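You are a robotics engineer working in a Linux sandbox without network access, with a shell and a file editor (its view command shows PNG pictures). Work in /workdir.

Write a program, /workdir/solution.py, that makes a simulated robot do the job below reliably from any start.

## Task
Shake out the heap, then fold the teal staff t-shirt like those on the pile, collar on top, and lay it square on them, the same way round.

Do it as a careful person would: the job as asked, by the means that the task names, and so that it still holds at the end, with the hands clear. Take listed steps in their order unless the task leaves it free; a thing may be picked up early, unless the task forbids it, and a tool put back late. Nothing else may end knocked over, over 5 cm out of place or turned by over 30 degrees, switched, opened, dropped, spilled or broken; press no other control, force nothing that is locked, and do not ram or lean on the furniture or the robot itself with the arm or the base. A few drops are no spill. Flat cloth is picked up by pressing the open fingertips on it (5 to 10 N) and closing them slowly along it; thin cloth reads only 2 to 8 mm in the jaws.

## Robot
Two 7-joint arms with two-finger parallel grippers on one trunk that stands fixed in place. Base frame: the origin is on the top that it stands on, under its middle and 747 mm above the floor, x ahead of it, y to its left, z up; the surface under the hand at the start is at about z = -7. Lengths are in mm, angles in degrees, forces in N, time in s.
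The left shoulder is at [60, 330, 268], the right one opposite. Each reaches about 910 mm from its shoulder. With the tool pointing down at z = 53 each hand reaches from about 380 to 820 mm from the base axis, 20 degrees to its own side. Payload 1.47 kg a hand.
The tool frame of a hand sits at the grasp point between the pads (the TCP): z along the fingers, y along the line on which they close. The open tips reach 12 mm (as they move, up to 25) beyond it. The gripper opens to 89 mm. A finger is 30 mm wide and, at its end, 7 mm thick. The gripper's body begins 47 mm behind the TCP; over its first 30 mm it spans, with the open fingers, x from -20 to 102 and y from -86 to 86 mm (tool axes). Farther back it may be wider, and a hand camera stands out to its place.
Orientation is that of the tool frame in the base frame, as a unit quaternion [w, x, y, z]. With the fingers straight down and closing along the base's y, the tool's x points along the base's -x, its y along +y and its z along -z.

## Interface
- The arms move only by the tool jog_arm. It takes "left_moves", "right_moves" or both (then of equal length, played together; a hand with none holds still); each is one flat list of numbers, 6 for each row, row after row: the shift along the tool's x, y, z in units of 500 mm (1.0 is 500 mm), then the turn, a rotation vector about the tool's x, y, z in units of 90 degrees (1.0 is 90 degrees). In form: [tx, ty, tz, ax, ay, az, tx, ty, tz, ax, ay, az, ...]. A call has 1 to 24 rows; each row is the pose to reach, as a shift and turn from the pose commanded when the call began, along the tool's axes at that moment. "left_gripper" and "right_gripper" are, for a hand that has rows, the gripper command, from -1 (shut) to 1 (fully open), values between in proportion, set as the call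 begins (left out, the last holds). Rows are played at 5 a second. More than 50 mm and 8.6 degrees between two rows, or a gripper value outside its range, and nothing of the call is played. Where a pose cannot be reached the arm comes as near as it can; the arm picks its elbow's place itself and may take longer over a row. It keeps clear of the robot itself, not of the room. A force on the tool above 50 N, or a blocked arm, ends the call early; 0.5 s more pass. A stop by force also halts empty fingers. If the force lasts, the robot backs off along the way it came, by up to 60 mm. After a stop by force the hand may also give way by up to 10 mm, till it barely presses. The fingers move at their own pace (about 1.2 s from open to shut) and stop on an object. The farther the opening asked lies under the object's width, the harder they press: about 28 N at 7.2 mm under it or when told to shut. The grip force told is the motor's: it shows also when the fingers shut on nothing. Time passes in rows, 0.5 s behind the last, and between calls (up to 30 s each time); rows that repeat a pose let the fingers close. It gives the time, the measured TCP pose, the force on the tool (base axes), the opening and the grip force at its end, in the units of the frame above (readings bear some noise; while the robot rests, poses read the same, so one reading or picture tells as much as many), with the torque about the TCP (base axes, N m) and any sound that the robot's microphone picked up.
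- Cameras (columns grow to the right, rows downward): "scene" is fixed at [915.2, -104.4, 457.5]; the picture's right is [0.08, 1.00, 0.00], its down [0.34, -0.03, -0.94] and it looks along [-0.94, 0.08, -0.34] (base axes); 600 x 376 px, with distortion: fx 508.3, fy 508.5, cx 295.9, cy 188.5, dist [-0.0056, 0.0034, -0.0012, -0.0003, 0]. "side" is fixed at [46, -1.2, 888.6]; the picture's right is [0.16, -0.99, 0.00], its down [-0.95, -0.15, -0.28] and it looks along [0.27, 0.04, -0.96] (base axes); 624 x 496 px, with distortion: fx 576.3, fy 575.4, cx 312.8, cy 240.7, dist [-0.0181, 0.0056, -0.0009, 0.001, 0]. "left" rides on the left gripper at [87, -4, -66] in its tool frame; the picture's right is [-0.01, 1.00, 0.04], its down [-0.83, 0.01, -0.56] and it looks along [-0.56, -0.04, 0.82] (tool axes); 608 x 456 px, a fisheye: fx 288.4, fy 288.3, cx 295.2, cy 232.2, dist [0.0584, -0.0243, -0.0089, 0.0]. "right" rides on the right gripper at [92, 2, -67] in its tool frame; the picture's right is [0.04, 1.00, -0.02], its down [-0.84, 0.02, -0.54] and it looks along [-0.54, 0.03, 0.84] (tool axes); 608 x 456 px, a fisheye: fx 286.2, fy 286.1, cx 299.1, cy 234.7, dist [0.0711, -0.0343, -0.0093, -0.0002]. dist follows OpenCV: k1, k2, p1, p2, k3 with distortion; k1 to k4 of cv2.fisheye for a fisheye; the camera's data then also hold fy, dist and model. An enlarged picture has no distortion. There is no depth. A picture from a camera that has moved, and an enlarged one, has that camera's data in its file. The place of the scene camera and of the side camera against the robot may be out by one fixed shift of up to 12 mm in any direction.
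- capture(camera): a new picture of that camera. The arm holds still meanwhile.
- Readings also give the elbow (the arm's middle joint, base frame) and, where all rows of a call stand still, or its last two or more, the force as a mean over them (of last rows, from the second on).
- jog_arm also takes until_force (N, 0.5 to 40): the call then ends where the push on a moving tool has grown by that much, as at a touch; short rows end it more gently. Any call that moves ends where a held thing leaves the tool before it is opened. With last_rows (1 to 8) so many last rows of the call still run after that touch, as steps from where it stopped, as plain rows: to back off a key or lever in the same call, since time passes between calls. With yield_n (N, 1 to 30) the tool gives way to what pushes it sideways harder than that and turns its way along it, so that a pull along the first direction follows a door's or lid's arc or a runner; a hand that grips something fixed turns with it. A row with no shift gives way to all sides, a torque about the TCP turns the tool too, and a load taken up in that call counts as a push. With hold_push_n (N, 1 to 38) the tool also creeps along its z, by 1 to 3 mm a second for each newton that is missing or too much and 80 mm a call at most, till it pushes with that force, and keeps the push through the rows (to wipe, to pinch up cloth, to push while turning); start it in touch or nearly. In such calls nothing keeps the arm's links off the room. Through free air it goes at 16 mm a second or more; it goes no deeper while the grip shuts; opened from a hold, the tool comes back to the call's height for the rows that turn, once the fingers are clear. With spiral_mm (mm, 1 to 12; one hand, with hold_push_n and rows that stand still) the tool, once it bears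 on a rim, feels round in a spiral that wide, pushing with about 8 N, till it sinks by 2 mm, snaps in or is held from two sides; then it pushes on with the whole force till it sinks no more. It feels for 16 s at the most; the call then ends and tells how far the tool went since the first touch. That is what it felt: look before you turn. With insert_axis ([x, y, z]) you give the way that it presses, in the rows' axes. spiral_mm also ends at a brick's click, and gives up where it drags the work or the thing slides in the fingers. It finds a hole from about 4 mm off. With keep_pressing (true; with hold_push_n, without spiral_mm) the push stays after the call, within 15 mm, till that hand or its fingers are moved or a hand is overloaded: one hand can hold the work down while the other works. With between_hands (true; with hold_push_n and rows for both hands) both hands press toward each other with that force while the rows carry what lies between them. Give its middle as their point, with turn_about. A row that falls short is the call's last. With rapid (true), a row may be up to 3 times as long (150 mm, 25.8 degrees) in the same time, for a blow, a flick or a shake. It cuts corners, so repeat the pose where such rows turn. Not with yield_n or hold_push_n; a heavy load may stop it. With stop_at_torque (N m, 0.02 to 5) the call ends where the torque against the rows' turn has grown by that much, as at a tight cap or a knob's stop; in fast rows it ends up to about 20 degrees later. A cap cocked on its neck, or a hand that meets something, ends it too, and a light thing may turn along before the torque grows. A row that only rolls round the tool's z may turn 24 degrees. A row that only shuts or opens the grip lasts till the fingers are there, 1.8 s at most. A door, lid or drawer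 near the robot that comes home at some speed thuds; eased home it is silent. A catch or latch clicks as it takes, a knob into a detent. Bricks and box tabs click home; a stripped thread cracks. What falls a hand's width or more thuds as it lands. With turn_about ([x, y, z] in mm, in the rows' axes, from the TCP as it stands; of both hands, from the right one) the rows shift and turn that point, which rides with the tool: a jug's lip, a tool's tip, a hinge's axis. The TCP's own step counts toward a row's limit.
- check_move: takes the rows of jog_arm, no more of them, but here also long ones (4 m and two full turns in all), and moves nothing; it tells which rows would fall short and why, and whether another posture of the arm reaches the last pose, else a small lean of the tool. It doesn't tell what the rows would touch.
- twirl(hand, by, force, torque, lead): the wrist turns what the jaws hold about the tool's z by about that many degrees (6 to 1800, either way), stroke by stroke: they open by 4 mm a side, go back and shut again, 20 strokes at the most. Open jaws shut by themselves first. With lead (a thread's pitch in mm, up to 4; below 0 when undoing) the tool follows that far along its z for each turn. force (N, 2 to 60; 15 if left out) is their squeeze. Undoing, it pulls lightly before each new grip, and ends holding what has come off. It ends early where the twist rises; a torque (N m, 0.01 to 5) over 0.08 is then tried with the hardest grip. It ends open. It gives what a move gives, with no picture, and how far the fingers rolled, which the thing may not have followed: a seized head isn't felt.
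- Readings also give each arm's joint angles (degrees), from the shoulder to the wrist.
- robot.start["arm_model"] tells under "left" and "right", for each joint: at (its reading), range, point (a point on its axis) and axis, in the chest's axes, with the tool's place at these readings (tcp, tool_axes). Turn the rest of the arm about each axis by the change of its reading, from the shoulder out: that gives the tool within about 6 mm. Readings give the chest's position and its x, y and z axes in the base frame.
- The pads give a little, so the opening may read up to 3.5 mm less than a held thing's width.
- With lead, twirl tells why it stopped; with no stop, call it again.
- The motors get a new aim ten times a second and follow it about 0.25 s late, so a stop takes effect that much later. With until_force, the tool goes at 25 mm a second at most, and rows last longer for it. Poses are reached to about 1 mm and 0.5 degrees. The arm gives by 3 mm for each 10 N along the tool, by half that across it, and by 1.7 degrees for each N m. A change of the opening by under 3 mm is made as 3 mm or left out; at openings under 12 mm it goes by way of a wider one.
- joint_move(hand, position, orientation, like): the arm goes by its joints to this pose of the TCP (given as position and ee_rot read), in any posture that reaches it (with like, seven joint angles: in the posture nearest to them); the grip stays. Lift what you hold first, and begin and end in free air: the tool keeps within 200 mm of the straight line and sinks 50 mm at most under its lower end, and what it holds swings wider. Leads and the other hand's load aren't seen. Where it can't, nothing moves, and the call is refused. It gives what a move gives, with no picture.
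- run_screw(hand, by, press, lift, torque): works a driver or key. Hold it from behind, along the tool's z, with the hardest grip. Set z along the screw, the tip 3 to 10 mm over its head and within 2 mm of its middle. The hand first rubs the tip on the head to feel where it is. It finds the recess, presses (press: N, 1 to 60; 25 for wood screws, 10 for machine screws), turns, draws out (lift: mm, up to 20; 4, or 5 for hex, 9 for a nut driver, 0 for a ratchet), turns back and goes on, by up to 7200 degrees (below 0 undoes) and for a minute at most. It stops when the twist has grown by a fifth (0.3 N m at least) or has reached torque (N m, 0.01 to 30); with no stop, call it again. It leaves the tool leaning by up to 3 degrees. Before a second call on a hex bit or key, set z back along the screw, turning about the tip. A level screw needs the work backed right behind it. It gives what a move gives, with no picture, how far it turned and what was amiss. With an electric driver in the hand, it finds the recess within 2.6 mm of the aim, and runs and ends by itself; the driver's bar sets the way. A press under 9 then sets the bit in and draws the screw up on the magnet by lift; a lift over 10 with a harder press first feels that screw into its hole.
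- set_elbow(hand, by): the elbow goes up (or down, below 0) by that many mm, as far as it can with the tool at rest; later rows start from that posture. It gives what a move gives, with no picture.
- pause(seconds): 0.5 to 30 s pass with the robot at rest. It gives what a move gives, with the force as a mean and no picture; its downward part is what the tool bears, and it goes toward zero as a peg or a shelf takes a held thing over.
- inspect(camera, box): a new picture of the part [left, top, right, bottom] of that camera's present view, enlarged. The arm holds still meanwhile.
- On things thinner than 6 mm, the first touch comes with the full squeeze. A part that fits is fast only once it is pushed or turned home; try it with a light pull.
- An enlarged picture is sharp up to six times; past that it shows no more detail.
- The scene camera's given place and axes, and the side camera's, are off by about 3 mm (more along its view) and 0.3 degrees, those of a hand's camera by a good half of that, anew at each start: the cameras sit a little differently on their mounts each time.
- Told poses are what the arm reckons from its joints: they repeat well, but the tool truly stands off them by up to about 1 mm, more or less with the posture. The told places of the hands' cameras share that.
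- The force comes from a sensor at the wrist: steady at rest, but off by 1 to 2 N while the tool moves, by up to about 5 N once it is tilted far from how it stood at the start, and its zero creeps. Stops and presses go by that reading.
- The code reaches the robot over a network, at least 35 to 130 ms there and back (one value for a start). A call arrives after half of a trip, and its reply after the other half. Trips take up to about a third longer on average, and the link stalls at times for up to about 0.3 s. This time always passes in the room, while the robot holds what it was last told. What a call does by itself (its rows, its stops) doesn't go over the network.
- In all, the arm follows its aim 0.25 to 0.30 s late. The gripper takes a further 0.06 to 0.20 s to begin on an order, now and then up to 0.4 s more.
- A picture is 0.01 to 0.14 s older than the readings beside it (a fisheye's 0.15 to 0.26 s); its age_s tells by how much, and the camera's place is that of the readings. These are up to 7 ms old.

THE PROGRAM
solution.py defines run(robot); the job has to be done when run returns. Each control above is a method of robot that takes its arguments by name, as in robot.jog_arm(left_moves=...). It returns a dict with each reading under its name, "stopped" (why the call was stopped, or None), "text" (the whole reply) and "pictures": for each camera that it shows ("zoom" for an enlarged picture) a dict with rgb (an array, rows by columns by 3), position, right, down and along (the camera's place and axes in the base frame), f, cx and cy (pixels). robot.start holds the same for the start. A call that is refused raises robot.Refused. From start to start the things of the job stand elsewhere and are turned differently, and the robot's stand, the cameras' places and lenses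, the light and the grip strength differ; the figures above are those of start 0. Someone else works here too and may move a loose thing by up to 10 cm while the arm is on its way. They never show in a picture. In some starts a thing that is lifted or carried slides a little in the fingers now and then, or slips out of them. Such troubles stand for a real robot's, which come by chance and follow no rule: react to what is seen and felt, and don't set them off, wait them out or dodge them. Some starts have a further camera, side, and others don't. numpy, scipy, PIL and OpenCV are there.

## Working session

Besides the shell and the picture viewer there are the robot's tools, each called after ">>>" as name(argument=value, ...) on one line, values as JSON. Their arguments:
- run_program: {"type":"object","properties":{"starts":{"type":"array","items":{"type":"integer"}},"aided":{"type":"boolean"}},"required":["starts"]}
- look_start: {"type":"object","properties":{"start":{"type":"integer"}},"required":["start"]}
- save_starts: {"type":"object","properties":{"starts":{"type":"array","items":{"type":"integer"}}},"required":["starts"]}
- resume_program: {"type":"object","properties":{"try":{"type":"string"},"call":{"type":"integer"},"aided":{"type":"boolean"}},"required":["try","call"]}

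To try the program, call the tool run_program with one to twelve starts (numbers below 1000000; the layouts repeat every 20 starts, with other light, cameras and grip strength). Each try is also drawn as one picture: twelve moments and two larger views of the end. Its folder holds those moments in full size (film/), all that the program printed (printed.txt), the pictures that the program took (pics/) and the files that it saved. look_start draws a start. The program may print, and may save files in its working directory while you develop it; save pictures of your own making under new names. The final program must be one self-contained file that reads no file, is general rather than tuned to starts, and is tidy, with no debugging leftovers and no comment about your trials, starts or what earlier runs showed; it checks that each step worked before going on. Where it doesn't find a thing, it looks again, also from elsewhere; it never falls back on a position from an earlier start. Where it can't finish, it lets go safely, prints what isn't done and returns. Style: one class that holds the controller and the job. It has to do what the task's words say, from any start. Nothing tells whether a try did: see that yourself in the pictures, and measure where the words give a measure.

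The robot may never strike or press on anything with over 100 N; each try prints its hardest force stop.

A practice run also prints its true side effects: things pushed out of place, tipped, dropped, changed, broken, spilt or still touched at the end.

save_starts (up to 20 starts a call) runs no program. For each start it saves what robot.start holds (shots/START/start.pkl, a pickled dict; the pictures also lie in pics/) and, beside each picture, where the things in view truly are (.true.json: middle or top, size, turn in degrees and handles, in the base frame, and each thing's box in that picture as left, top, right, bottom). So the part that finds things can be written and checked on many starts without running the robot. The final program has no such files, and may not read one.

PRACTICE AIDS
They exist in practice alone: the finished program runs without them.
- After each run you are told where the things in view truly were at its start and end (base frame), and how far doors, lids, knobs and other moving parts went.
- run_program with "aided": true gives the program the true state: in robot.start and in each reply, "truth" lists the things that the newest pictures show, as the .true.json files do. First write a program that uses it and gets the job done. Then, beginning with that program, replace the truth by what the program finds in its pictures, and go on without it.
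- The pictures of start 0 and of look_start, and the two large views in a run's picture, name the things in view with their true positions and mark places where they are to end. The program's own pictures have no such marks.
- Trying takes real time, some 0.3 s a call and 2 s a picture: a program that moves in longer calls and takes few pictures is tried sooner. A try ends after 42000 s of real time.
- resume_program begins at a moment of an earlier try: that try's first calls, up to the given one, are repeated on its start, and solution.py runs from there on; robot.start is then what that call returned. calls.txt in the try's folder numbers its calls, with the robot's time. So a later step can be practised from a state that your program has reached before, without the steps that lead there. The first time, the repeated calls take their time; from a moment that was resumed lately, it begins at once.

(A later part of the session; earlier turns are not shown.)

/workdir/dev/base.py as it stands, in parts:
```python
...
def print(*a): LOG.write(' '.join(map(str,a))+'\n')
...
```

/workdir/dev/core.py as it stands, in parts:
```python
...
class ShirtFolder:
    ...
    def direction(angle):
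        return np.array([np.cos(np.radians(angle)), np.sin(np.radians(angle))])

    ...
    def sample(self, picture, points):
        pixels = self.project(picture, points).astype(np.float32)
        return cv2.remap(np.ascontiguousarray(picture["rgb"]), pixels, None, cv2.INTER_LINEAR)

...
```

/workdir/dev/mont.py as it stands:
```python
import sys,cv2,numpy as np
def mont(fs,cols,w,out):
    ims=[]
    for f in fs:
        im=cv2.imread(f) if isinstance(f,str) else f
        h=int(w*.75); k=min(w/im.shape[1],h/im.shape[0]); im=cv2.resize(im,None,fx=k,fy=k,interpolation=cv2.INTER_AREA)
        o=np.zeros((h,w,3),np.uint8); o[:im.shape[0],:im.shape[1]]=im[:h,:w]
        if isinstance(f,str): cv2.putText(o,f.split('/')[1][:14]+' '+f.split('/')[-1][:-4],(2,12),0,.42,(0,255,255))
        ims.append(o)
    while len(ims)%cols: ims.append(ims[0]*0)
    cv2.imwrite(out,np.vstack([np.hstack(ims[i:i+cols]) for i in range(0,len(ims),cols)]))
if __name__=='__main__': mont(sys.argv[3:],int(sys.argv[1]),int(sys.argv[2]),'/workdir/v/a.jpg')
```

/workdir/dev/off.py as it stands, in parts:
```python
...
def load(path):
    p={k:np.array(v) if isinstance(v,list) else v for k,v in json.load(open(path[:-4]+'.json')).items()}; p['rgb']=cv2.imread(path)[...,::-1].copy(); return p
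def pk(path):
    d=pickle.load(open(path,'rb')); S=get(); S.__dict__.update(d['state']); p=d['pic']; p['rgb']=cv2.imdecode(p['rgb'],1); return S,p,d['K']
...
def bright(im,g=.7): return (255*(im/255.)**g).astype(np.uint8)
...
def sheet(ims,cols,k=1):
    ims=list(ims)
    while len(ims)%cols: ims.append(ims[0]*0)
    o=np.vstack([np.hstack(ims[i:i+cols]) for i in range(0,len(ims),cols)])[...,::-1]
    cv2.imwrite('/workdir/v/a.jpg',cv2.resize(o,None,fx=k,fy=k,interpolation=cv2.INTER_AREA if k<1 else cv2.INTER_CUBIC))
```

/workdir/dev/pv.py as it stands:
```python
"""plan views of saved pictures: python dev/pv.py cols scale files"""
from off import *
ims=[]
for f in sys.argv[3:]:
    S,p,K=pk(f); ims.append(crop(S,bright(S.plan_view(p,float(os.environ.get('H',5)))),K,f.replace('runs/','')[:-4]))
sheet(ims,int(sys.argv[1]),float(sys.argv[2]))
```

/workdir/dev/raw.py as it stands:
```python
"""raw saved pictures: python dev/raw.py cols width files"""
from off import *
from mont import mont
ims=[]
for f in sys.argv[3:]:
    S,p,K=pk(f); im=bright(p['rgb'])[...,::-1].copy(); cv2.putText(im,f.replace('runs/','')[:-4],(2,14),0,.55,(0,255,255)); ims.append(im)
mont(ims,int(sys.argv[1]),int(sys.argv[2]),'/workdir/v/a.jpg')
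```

View /workdir/v/a.jpg

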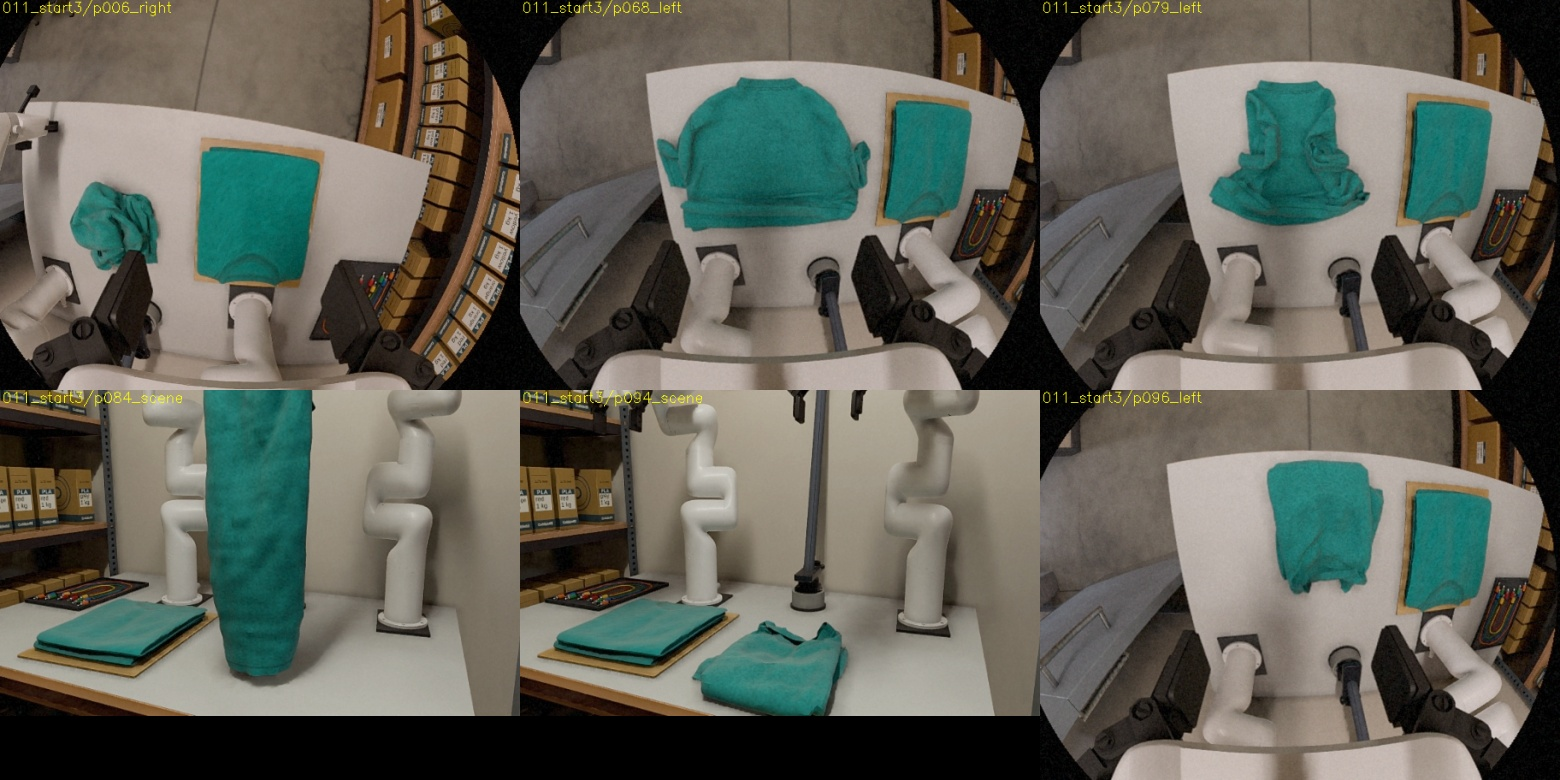

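```bash
cd /workdir && cat > /tmp/p.py <<'E'
import json,glob,numpy as np,cv2,pickle
for n in range(20):
    th=[t for f in glob.glob(f'/workdir/shots/{n}/pics/*.true.json') for t in json.load(open(f))['things']]
    P=max([t for t in th if 'folded' in t['name']],key=lambda t:t['top_z']); B=[t for t in th if 'board' in t['name']]
    c=np.array(P['corners'])[:,:2]; i=np.argsort(c[:,0]); near=c[i[:2]]; near=near[np.argsort(-near[:,1])]; far=c[i[2:]]; far=far[np.argsort(-far[:,1])]
    st=pickle.load(open(f'/workdir/shots/{n}/start.pkl','rb'))
    print(n,P['centre'],'board',(B[0]['yaw'],B[0]['size']) if B else None,'nearL',near[0],'nearR',near[1],'rR',round(np.hypot(*(near[1]-[60,-330]))),'rL',round(np.hypot(*(near[0]-[60,-330]))),'w',np.linalg.norm(near[0]-near[1]).round(),np.linalg.norm(far[0]-far[1]).round(),'l',np.linalg.norm(near-far,axis=1).round(), 'side' in st['pictures'], np.round(st['pictures']['scene']['position']))
print(st['arm_model']['right'])
E
python /tmp/p.py; ls runs/007_start7 runs/007_start8 | tr '\n' ' '
```

```text
0 [374.0, -372.0, 29.0] board (76.0, [300.0, 390.0, 8.0]) nearL [ 247. -223.] nearR [ 213. -481.] rR 215 rL 215 w 260.0 249.0 l [340. 316.] True [ 915. -104.  458.]
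1 [345.0, -284.0, 29.0] board None nearL [ 187. -169.] nearR [ 213. -428.] rR 182 rL 205 w 260.0 275.0 l [341. 291.] True [1031.  208.  386.]
2 [368.0, -188.0, 36.0] board (99.0, [300.0, 390.0, 8.0]) nearL [ 193. -100.] nearR [ 262. -352.] rR 203 rL 266 w 261.0 275.0 l [340. 290.] True [1233.  405.  420.]
3 [333.0, -317.0, 29.0] board (88.0, [300.0, 390.0, 8.0]) nearL [ 177. -199.] nearR [ 198. -458.] rR 188 rL 176 w 260.0 249.0 l [340. 317.] True [1162.  272.  365.]
4 [337.0, -216.0, 27.0] board (88.0, [300.0, 390.0, 8.0]) nearL [180. -99.] nearR [ 203. -358.] rR 146 rL 260 w 260.0 249.0 l [340. 316.] True [ 862. -195.  397.]
5 [356.0, -216.0, 35.0] board (84.0, [300.0, 390.0, 8.0]) nearL [236. -64.] nearR [ 212. -347.] rR 153 rL 319 w 284.0 275.0 l [316. 291.] True [899. 548. 454.]
6 [362.0, -224.0, 30.0] board (88.0, [300.0, 390.0, 8.0]) nearL [ 207. -105.] nearR [ 226. -364.] rR 169 rL 269 w 260.0 249.0 l [340. 317.] True [662. 764. 358.]
7 [362.0, -194.0, 34.0] board (87.0, [300.0, 390.0, 8.0]) nearL [233. -50.] nearR [ 225. -333.] rR 165 rL 329 w 283.0 275.0 l [315. 291.] True [942. 216. 514.]
8 [351.0, -177.0, 34.0] board (94.0, [300.0, 390.0, 8.0]) nearL [183. -76.] nearR [ 232. -332.] rR 172 rL 282 w 261.0 249.0 l [341. 317.] True [985. 184. 364.]
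9 [389.0, -449.0, 34.0] board (95.0, [300.0, 390.0, 8.0]) nearL [ 219. -352.] nearR [ 273. -607.] rR 349 rL 161 w 261.0 249.0 l [340. 317.] True [ 885. -200.  391.]
10 [345.0, -224.0, 27.0] board (78.0, [300.0, 390.0, 8.0]) nearL [212. -81.] nearR [ 188. -340.] rR 128 rL 292 w 260.0 250.0 l [340. 316.] True [983. 284. 312.]
11 [373.0, -242.0, 33.0] board (87.0, [300.0, 390.0, 8.0]) nearL [ 219. -121.] nearR [ 236. -381.] rR 183 rL 263 w 261.0 275.0 l [340. 290.] True [914. 624. 463.]
12 [372.0, -193.0, 34.0] board (97.0, [300.0, 390.0, 8.0]) nearL [ 200. -100.] nearR [ 260. -353.] rR 201 rL 269 w 260.0 249.0 l [340. 316.] True [ 818. -109.  383.]
13 [337.0, -201.0, 28.0] board (87.0, [300.0, 390.0, 8.0]) nearL [184. -79.] nearR [ 199. -339.] rR 139 rL 280 w 260.0 275.0 l [340. 291.] True [738. 787. 489.]
14 [361.0, -254.0, 27.0] board None nearL [ 220. -118.] nearR [ 211. -378.] rR 158 rL 266 w 260.0 249.0 l [341. 316.] True [886. 283. 444.]
15 [382.0, -198.0, 35.0] board (89.0, [300.0, 390.0, 8.0]) nearL [224. -82.] nearR [ 250. -341.] rR 190 rL 297 w 260.0 275.0 l [340. 290.] True [894. 472. 345.]
16 [350.0, -220.0, 28.0] board (110.0, [300.0, 390.0, 8.0]) nearL [ 162. -167.] nearR [ 277. -401.] rR 228 rL 192 w 261.0 250.0 l [341. 316.] True [929. 439. 432.]
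17 [354.0, -255.0, 31.0] board None nearL [ 234. -103.] nearR [ 209. -385.] rR 159 rL 286 w 283.0 274.0 l [316. 291.] True [913.  -2. 389.]
18 [347.0, -244.0, 29.0] board (89.0, [300.0, 390.0, 8.0]) nearL [ 189. -128.] nearR [ 215. -387.] rR 165 rL 240 w 260.0 275.0 l [340. 290.] True [1338.  416.  513.]
19 [351.0, -296.0, 30.0] board (90.0, [300.0, 390.0, 8.0]) nearL [ 190. -184.] nearR [ 221. -443.] rR 197 rL 195 w 261.0 276.0 l [340. 291.] True [ 878. -384.  327.]
{'at': [91.37, -34.43, -58.4, 115.63, -28.99, 84.84, -139.14], 'range': [[-175.0, 175.0], [-116.0, 118.0], [-175.0, 175.0], [-3.0, 181.0], [-175.0, 175.0], [-95.0, 178.0], [-175.0, 175.0]], 'point': [[60.0, -330.0, 0.0], [60.0, -330.0, 0.0], [64.0, -495.6, 241.7], [108.1, -471.9, 257.3], [395.0, -272.7, 294.1], [395.0, -272.7, 294.1], [452.5, -223.0, 197.2]], 'axis': [[0.0, 0.0, 1.0], [-0.9997, -0.0239, 0.0], [0.0135, -0.5652, 0.8248], [-0.5407, 0.6898, 0.4815], [0.7525, 0.6524, -0.0896], [-0.6552, 0.7555, -0.0013], [0.001, -0.0008, -1.0]], 'slides': [False, False, False, False, False, False, False], 'tcp': [452.7, -223.1, 47.4], 'tool_axes': [[-1.0, -0.0012, -0.001], [-0.0012, 1.0, -0.0008], [0.001, -0.0008, -1.0]]}
runs/007_start7: calls.txt film film.png log.txt p003_left.pkl p006_right.pkl p008_left.pkl p013_right.pkl p015_right.pkl p017_right.pkl p023_left.pkl p025_left.pkl p027_left.pkl p035_scene.pkl p036_left.pkl p042_right.pkl p043_left.pkl p051_scene.pkl p052_left.pkl p056_right.pkl p057_left.pkl p065_scene.pkl p066_left.pkl p068_scene.pkl p069_right.pkl p070_left.pkl p074_scene.pkl p075_right.pkl p076_left.pkl pics printed.txt solution.py  runs/007_start8: calls.txt film film.png log.txt p003_left.pkl p006_right.pkl p008_left.pkl p013_right.pkl p015_right.pkl p017_right.pkl p023_left.pkl p025_left.pkl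 p027_left.pkl p035_scene.pkl p036_left.pkl p041_right.pkl p042_left.pkl p050_scene.pkl p051_left.pkl p055_right.pkl p056_left.pkl p065_scene.pkl p066_left.pkl p068_scene.pkl p069_right.pkl p070_left.pkl p074_scene.pkl p075_right.pkl p076_left.pkl pics printed.txt solution.py 
```

```bash
cd /workdir && python dev/pv.py 4 0.9 runs/011_start3/p034* runs/011_start3/p044* runs/011_start3/p054* runs/011_start3/p068* runs/011_start19/p034* runs/011_start19/p044* runs/011_start19/p058* runs/011_start12/p034* runs/011_start12/p045* runs/011_start12/p060* runs/011_start4/p037* runs/011_start4/p046* runs/011_start8/p034* runs/011_start8/p045* runs/011_start8/p057* runs/011_start8/p067*
```

```text
(no output)
```

View /workdir/v/a.jpg

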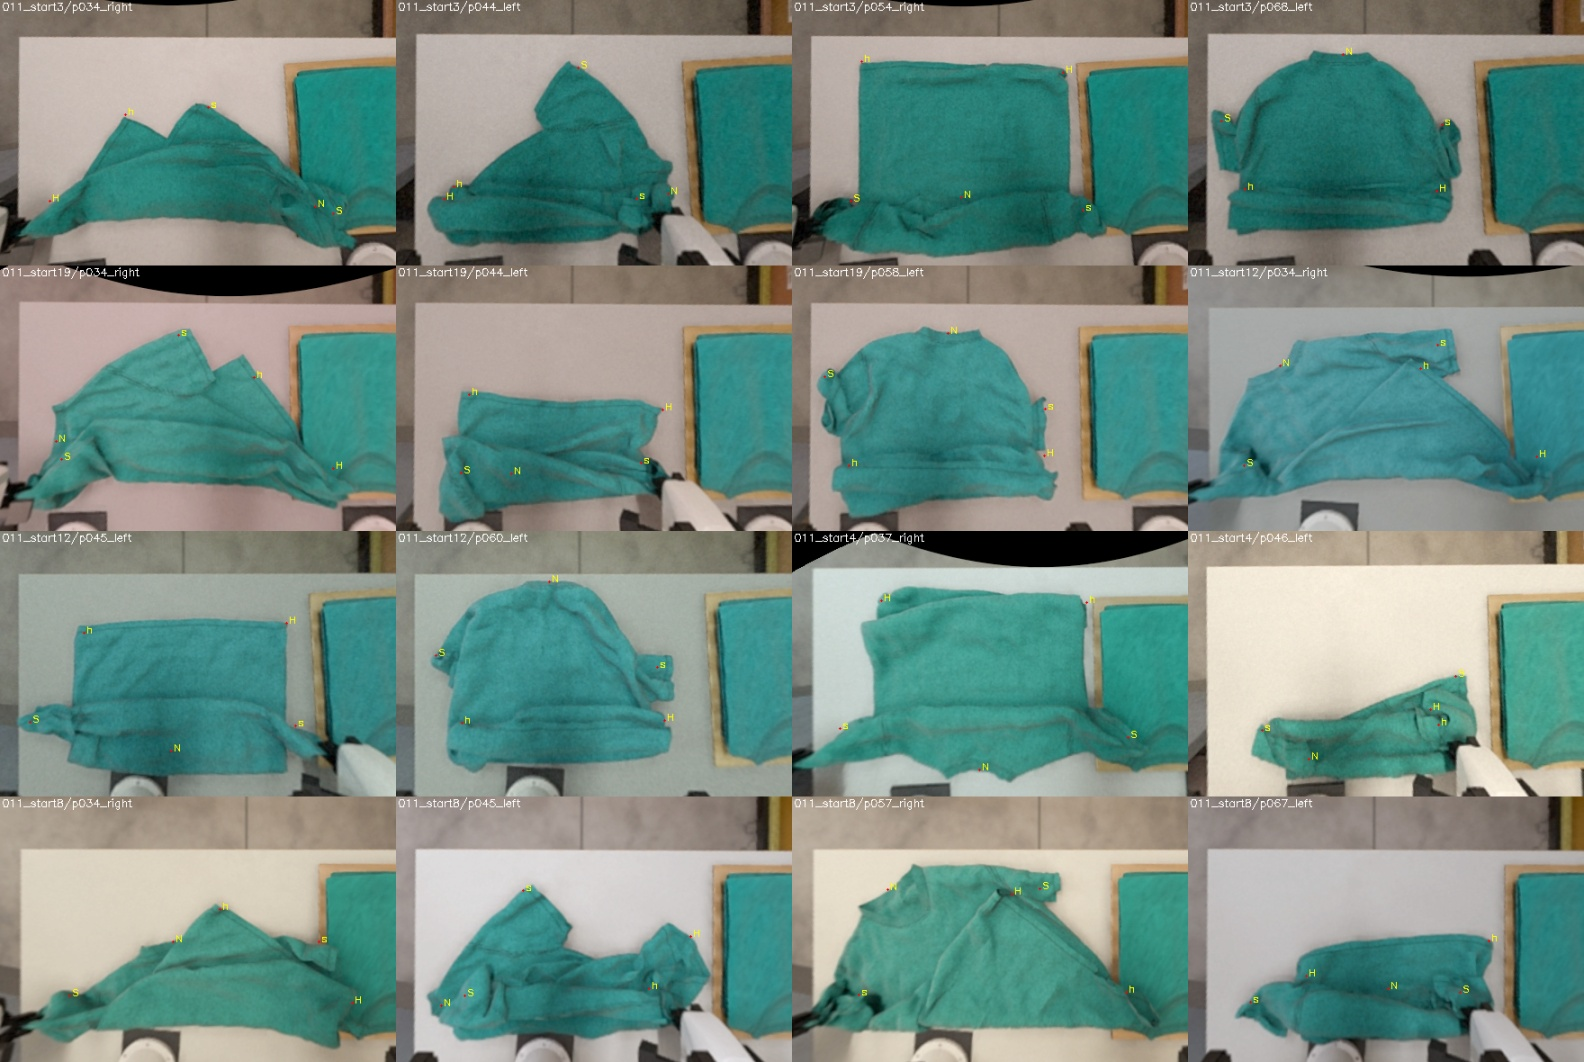

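```bash
cd /workdir && python dev/raw.py 4 400 runs/007_start7/p051* runs/007_start7/p052* runs/007_start7/p065* runs/007_start7/p076* runs/007_start8/p050* runs/007_start8/p051* runs/007_start8/p065* runs/007_start8/p076* $(ls runs/007_start19/p*scene* | sed -n 2,3p) runs/007_start7/p066* $(ls runs/007_start19/p*left* | tail -1); grep -h -B1 HHSSN runs/007_start7/log.txt | cut -c1-150 | tail -22
```

```text
[#20 745s t=44] pinched L[436,408,512] F[0.0,-0.3,-0.9] o6.3 R[403,190,26] F[0.1,-1.3,7.0] o4.8
   HHSSN [[393,169,16],[297,321,3],[455,405,480],[316,193,17],[458,387,205]] 0.13 512
--
[#30 1189s t=66] pinched L[400,244,28] F[0.3,-0.4,5.9] o4.8 R[416,-132,475] F[-0.4,-0.0,-0.7] o4.8
   HHSSN [[396,-141,466],[401,-15,122],[414,257,0],[443,-22,0],[405,190,19]] 0.15 482
--
[#34 1545s t=79] shaken L[520,531,620] F[0.1,-1.2,-0.8] o4.4 R[519,-140,620] F[-0.1,0.3,-0.4] o4.4
   HHSSN [[521,-160,609],[512,201,498],[541,551,590],[498,268,265],[538,487,575]] 0.19 626
[#37 1675s t=84] laid L[265,496,111] F[-0.4,0.2,0.2] o4.1 R[265,35,111] F[-0.4,-0.2,0.1] o4.4
   HHSSN [[284,96,85],[246,218,44],[290,521,14],[416,265,0],[280,479,51]] 0.22 85
--
[#50 2252s t=116] shaken L[519,498,622] F[-0.2,-2.5,-0.4] o3.7 R[519,-126,623] F[-0.6,1.6,-0.2] o3.7
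   HHSSN [[512,34,96],[485,491,137],[525,454,596],[531,-140,596],[559,216,471]] 0.14 625
[#53 2357s t=121] laid L[265,496,110] F[-0.2,-0.2,0.2] o3.7 R[268,35,107] F[-0.3,-0.1,0.3] o3.7
   HHSSN [[563,35,5],[503,496,1],[264,499,42],[292,11,40],[354,248,5]] 0.48 74
--
[#64 2720s t=149] shaken L[519,509,720] F[0.6,-1.4,-0.4] o3.3 R[522,55,719] F[-0.1,1.8,-0.8] o3.7
   HHSSN [[541,52,698],[541,532,717],[527,546,166],[498,97,180],[517,276,63]] 0.1 731
[#67 2789s t=154] half laid L[287,504,358] F[-0.6,-0.3,-0.5] o3.3 R[286,55,360] F[-0.1,0.7,-0.2] o3.7
   HHSSN [[288,35,337],[290,521,327],[527,555,11],[471,111,0],[630,278,-25]] 0.46 356
[#71 2861s t=159] folded L[606,501,52] F[-0.1,-0.4,0.3] o3.3 R[605,55,50] F[-0.6,0.5,0.1] o3.7
   HHSSN [[610,45,-29],[612,510,-26],[528,555,10],[475,110,0],[626,279,-32]] 0.45 47
```

View /workdir/v/a.jpg

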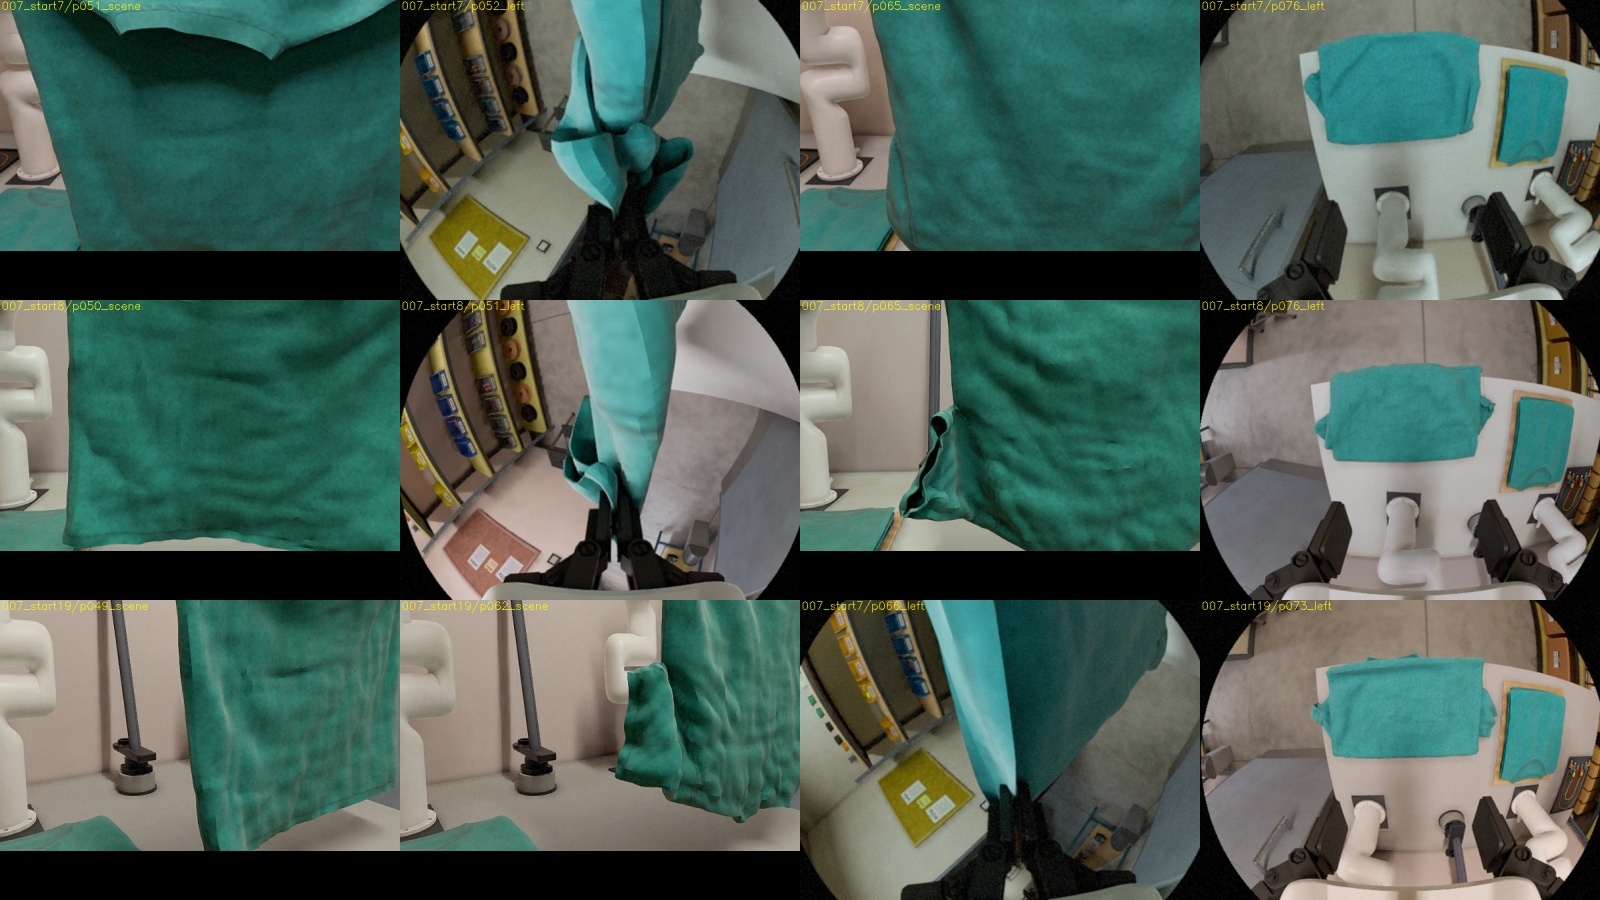

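```bash
cd /workdir
cat > /tmp/a.py <<'E'
import sys; sys.path.insert(0,'/workdir/dev')
from off import *
ims=[]
for f,N in [('011_start3/p068_left',None),('011_start19/p058_left',None),('011_start12/p060_left',None),('011_start8/p057_right',None),('011_start3/p067_right','pile'),('011_start19/p057_right','pile'),('011_start12/p059_right','pile'),('011_start3/p096_left',None)]:
    S,p,K=pk(f'runs/{f}.pkl'); z=4; c=K[4,:2]
    if N: c=S.pile['middle']-S.direction(S.pile['angle'])*120; z=45
    g=np.moveaxis(np.indices((400,400)),0,-1)*-.8+160+c
    im=bright(S.sample(p,np.dstack([g,np.full((400,400),z)]))); ims.append(im)
sheet(ims,4)
E
python /tmp/a.py; grep -n "inspect\|zoom" -r dev/*.py | head -5; cat dev/kin.py dev/why.py
```

```text
dev/e1.py:7:    z=robot.inspect(camera='right',box=[180,100,480,400]); print(z['text']); print({k:(v.shape if k=='rgb' else v) for k,v in z['pictures']['zoom'].items()})
dev/e3.py:43:    robot.inspect(camera='left',box=[130,50,480,400])
dev/mock.py:52:    def inspect(s,camera,box): r=s.capture(camera); r['pictures']['zoom']=r['pictures'][camera]; return r
import numpy as np, pickle
from scipy.spatial.transform import Rotation as Rot
M=pickle.load(open('/workdir/shots/0/start.pkl','rb'))['arm_model']
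def fk(h,q):
    m=M[h]; R=np.eye(3); t=np.array([0,0,268.]); pts=[];ax=[]
    for i in range(7):
        p=np.array(m['point'][i]);a=np.array(m['axis'][i]);a=a/np.linalg.norm(a)
        pts.append(R@p+t);ax.append(R@a)
        r=Rot.from_rotvec(a*np.radians(q[i]-m['at'][i])).as_matrix()
        t=t+R@(p-r@p);R=R@r
    return R@np.array(m['tcp'])+t,R@np.array(m['tool_axes']).T,np.array(pts),np.array(ax)
def ik(h,P,R,q=None,n=150):
    q=np.array(M[h]['at'] if q is None else q,float); rg=np.array(M[h]['range'])
    for _ in range(n):
        p,r,pts,ax=fk(h,q)
        e=np.r_[(np.array(P)-p)/300,Rot.from_matrix(R@r.T).as_rotvec()]
        if np.linalg.norm(e)<1e-3: break
        J=np.vstack([np.cross(ax,p-pts).T/300,ax.T])
        d=J.T@np.linalg.solve(J@J.T+.003*np.eye(6),e); d*=min(1,.2/np.abs(d).max())
        q=np.clip(q+np.degrees(d),rg[:,0],rg[:,1])
    return q,np.linalg.norm(e)*300
def frame(z,x):
    z=np.array(z,float);z/=np.linalg.norm(z);x=np.array(x,float);x=x-z*(x@z);x/=np.linalg.norm(x)
    return np.stack([x,np.cross(z,x),z],1)
"""why the guard refused in the mock: python dev/why.py start"""
import sys,os,numpy as np
sys.path.insert(0,'/workdir/dev'); import mock
os.chdir('/tmp/mock'); G={}; exec(open('/workdir/solution.py').read(),G)
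for n in map(int,sys.argv[1:]):
    m=mock.Mock(n); s=G['Dev'](m); old=s.rehearse; out=[]
    def reh(h,path,angles=None):
        r=old(h,path,angles)
        if r[0]:
            a=s.joints(h) if angles is None else angles; out.clear()
            for p in path:
                a,P,miss=s.follow(h,a,p); out.append((p[0].round(),a.round(),round(s.clearance(P,p)),round(miss),P[2].round(),P[3].round(),P[4].round()))
        return r
    s.rehearse=reh
    try: s.job()
    except Exception as e:
        for o in out[::2]: print(*o)
        print(e,s.side)
```

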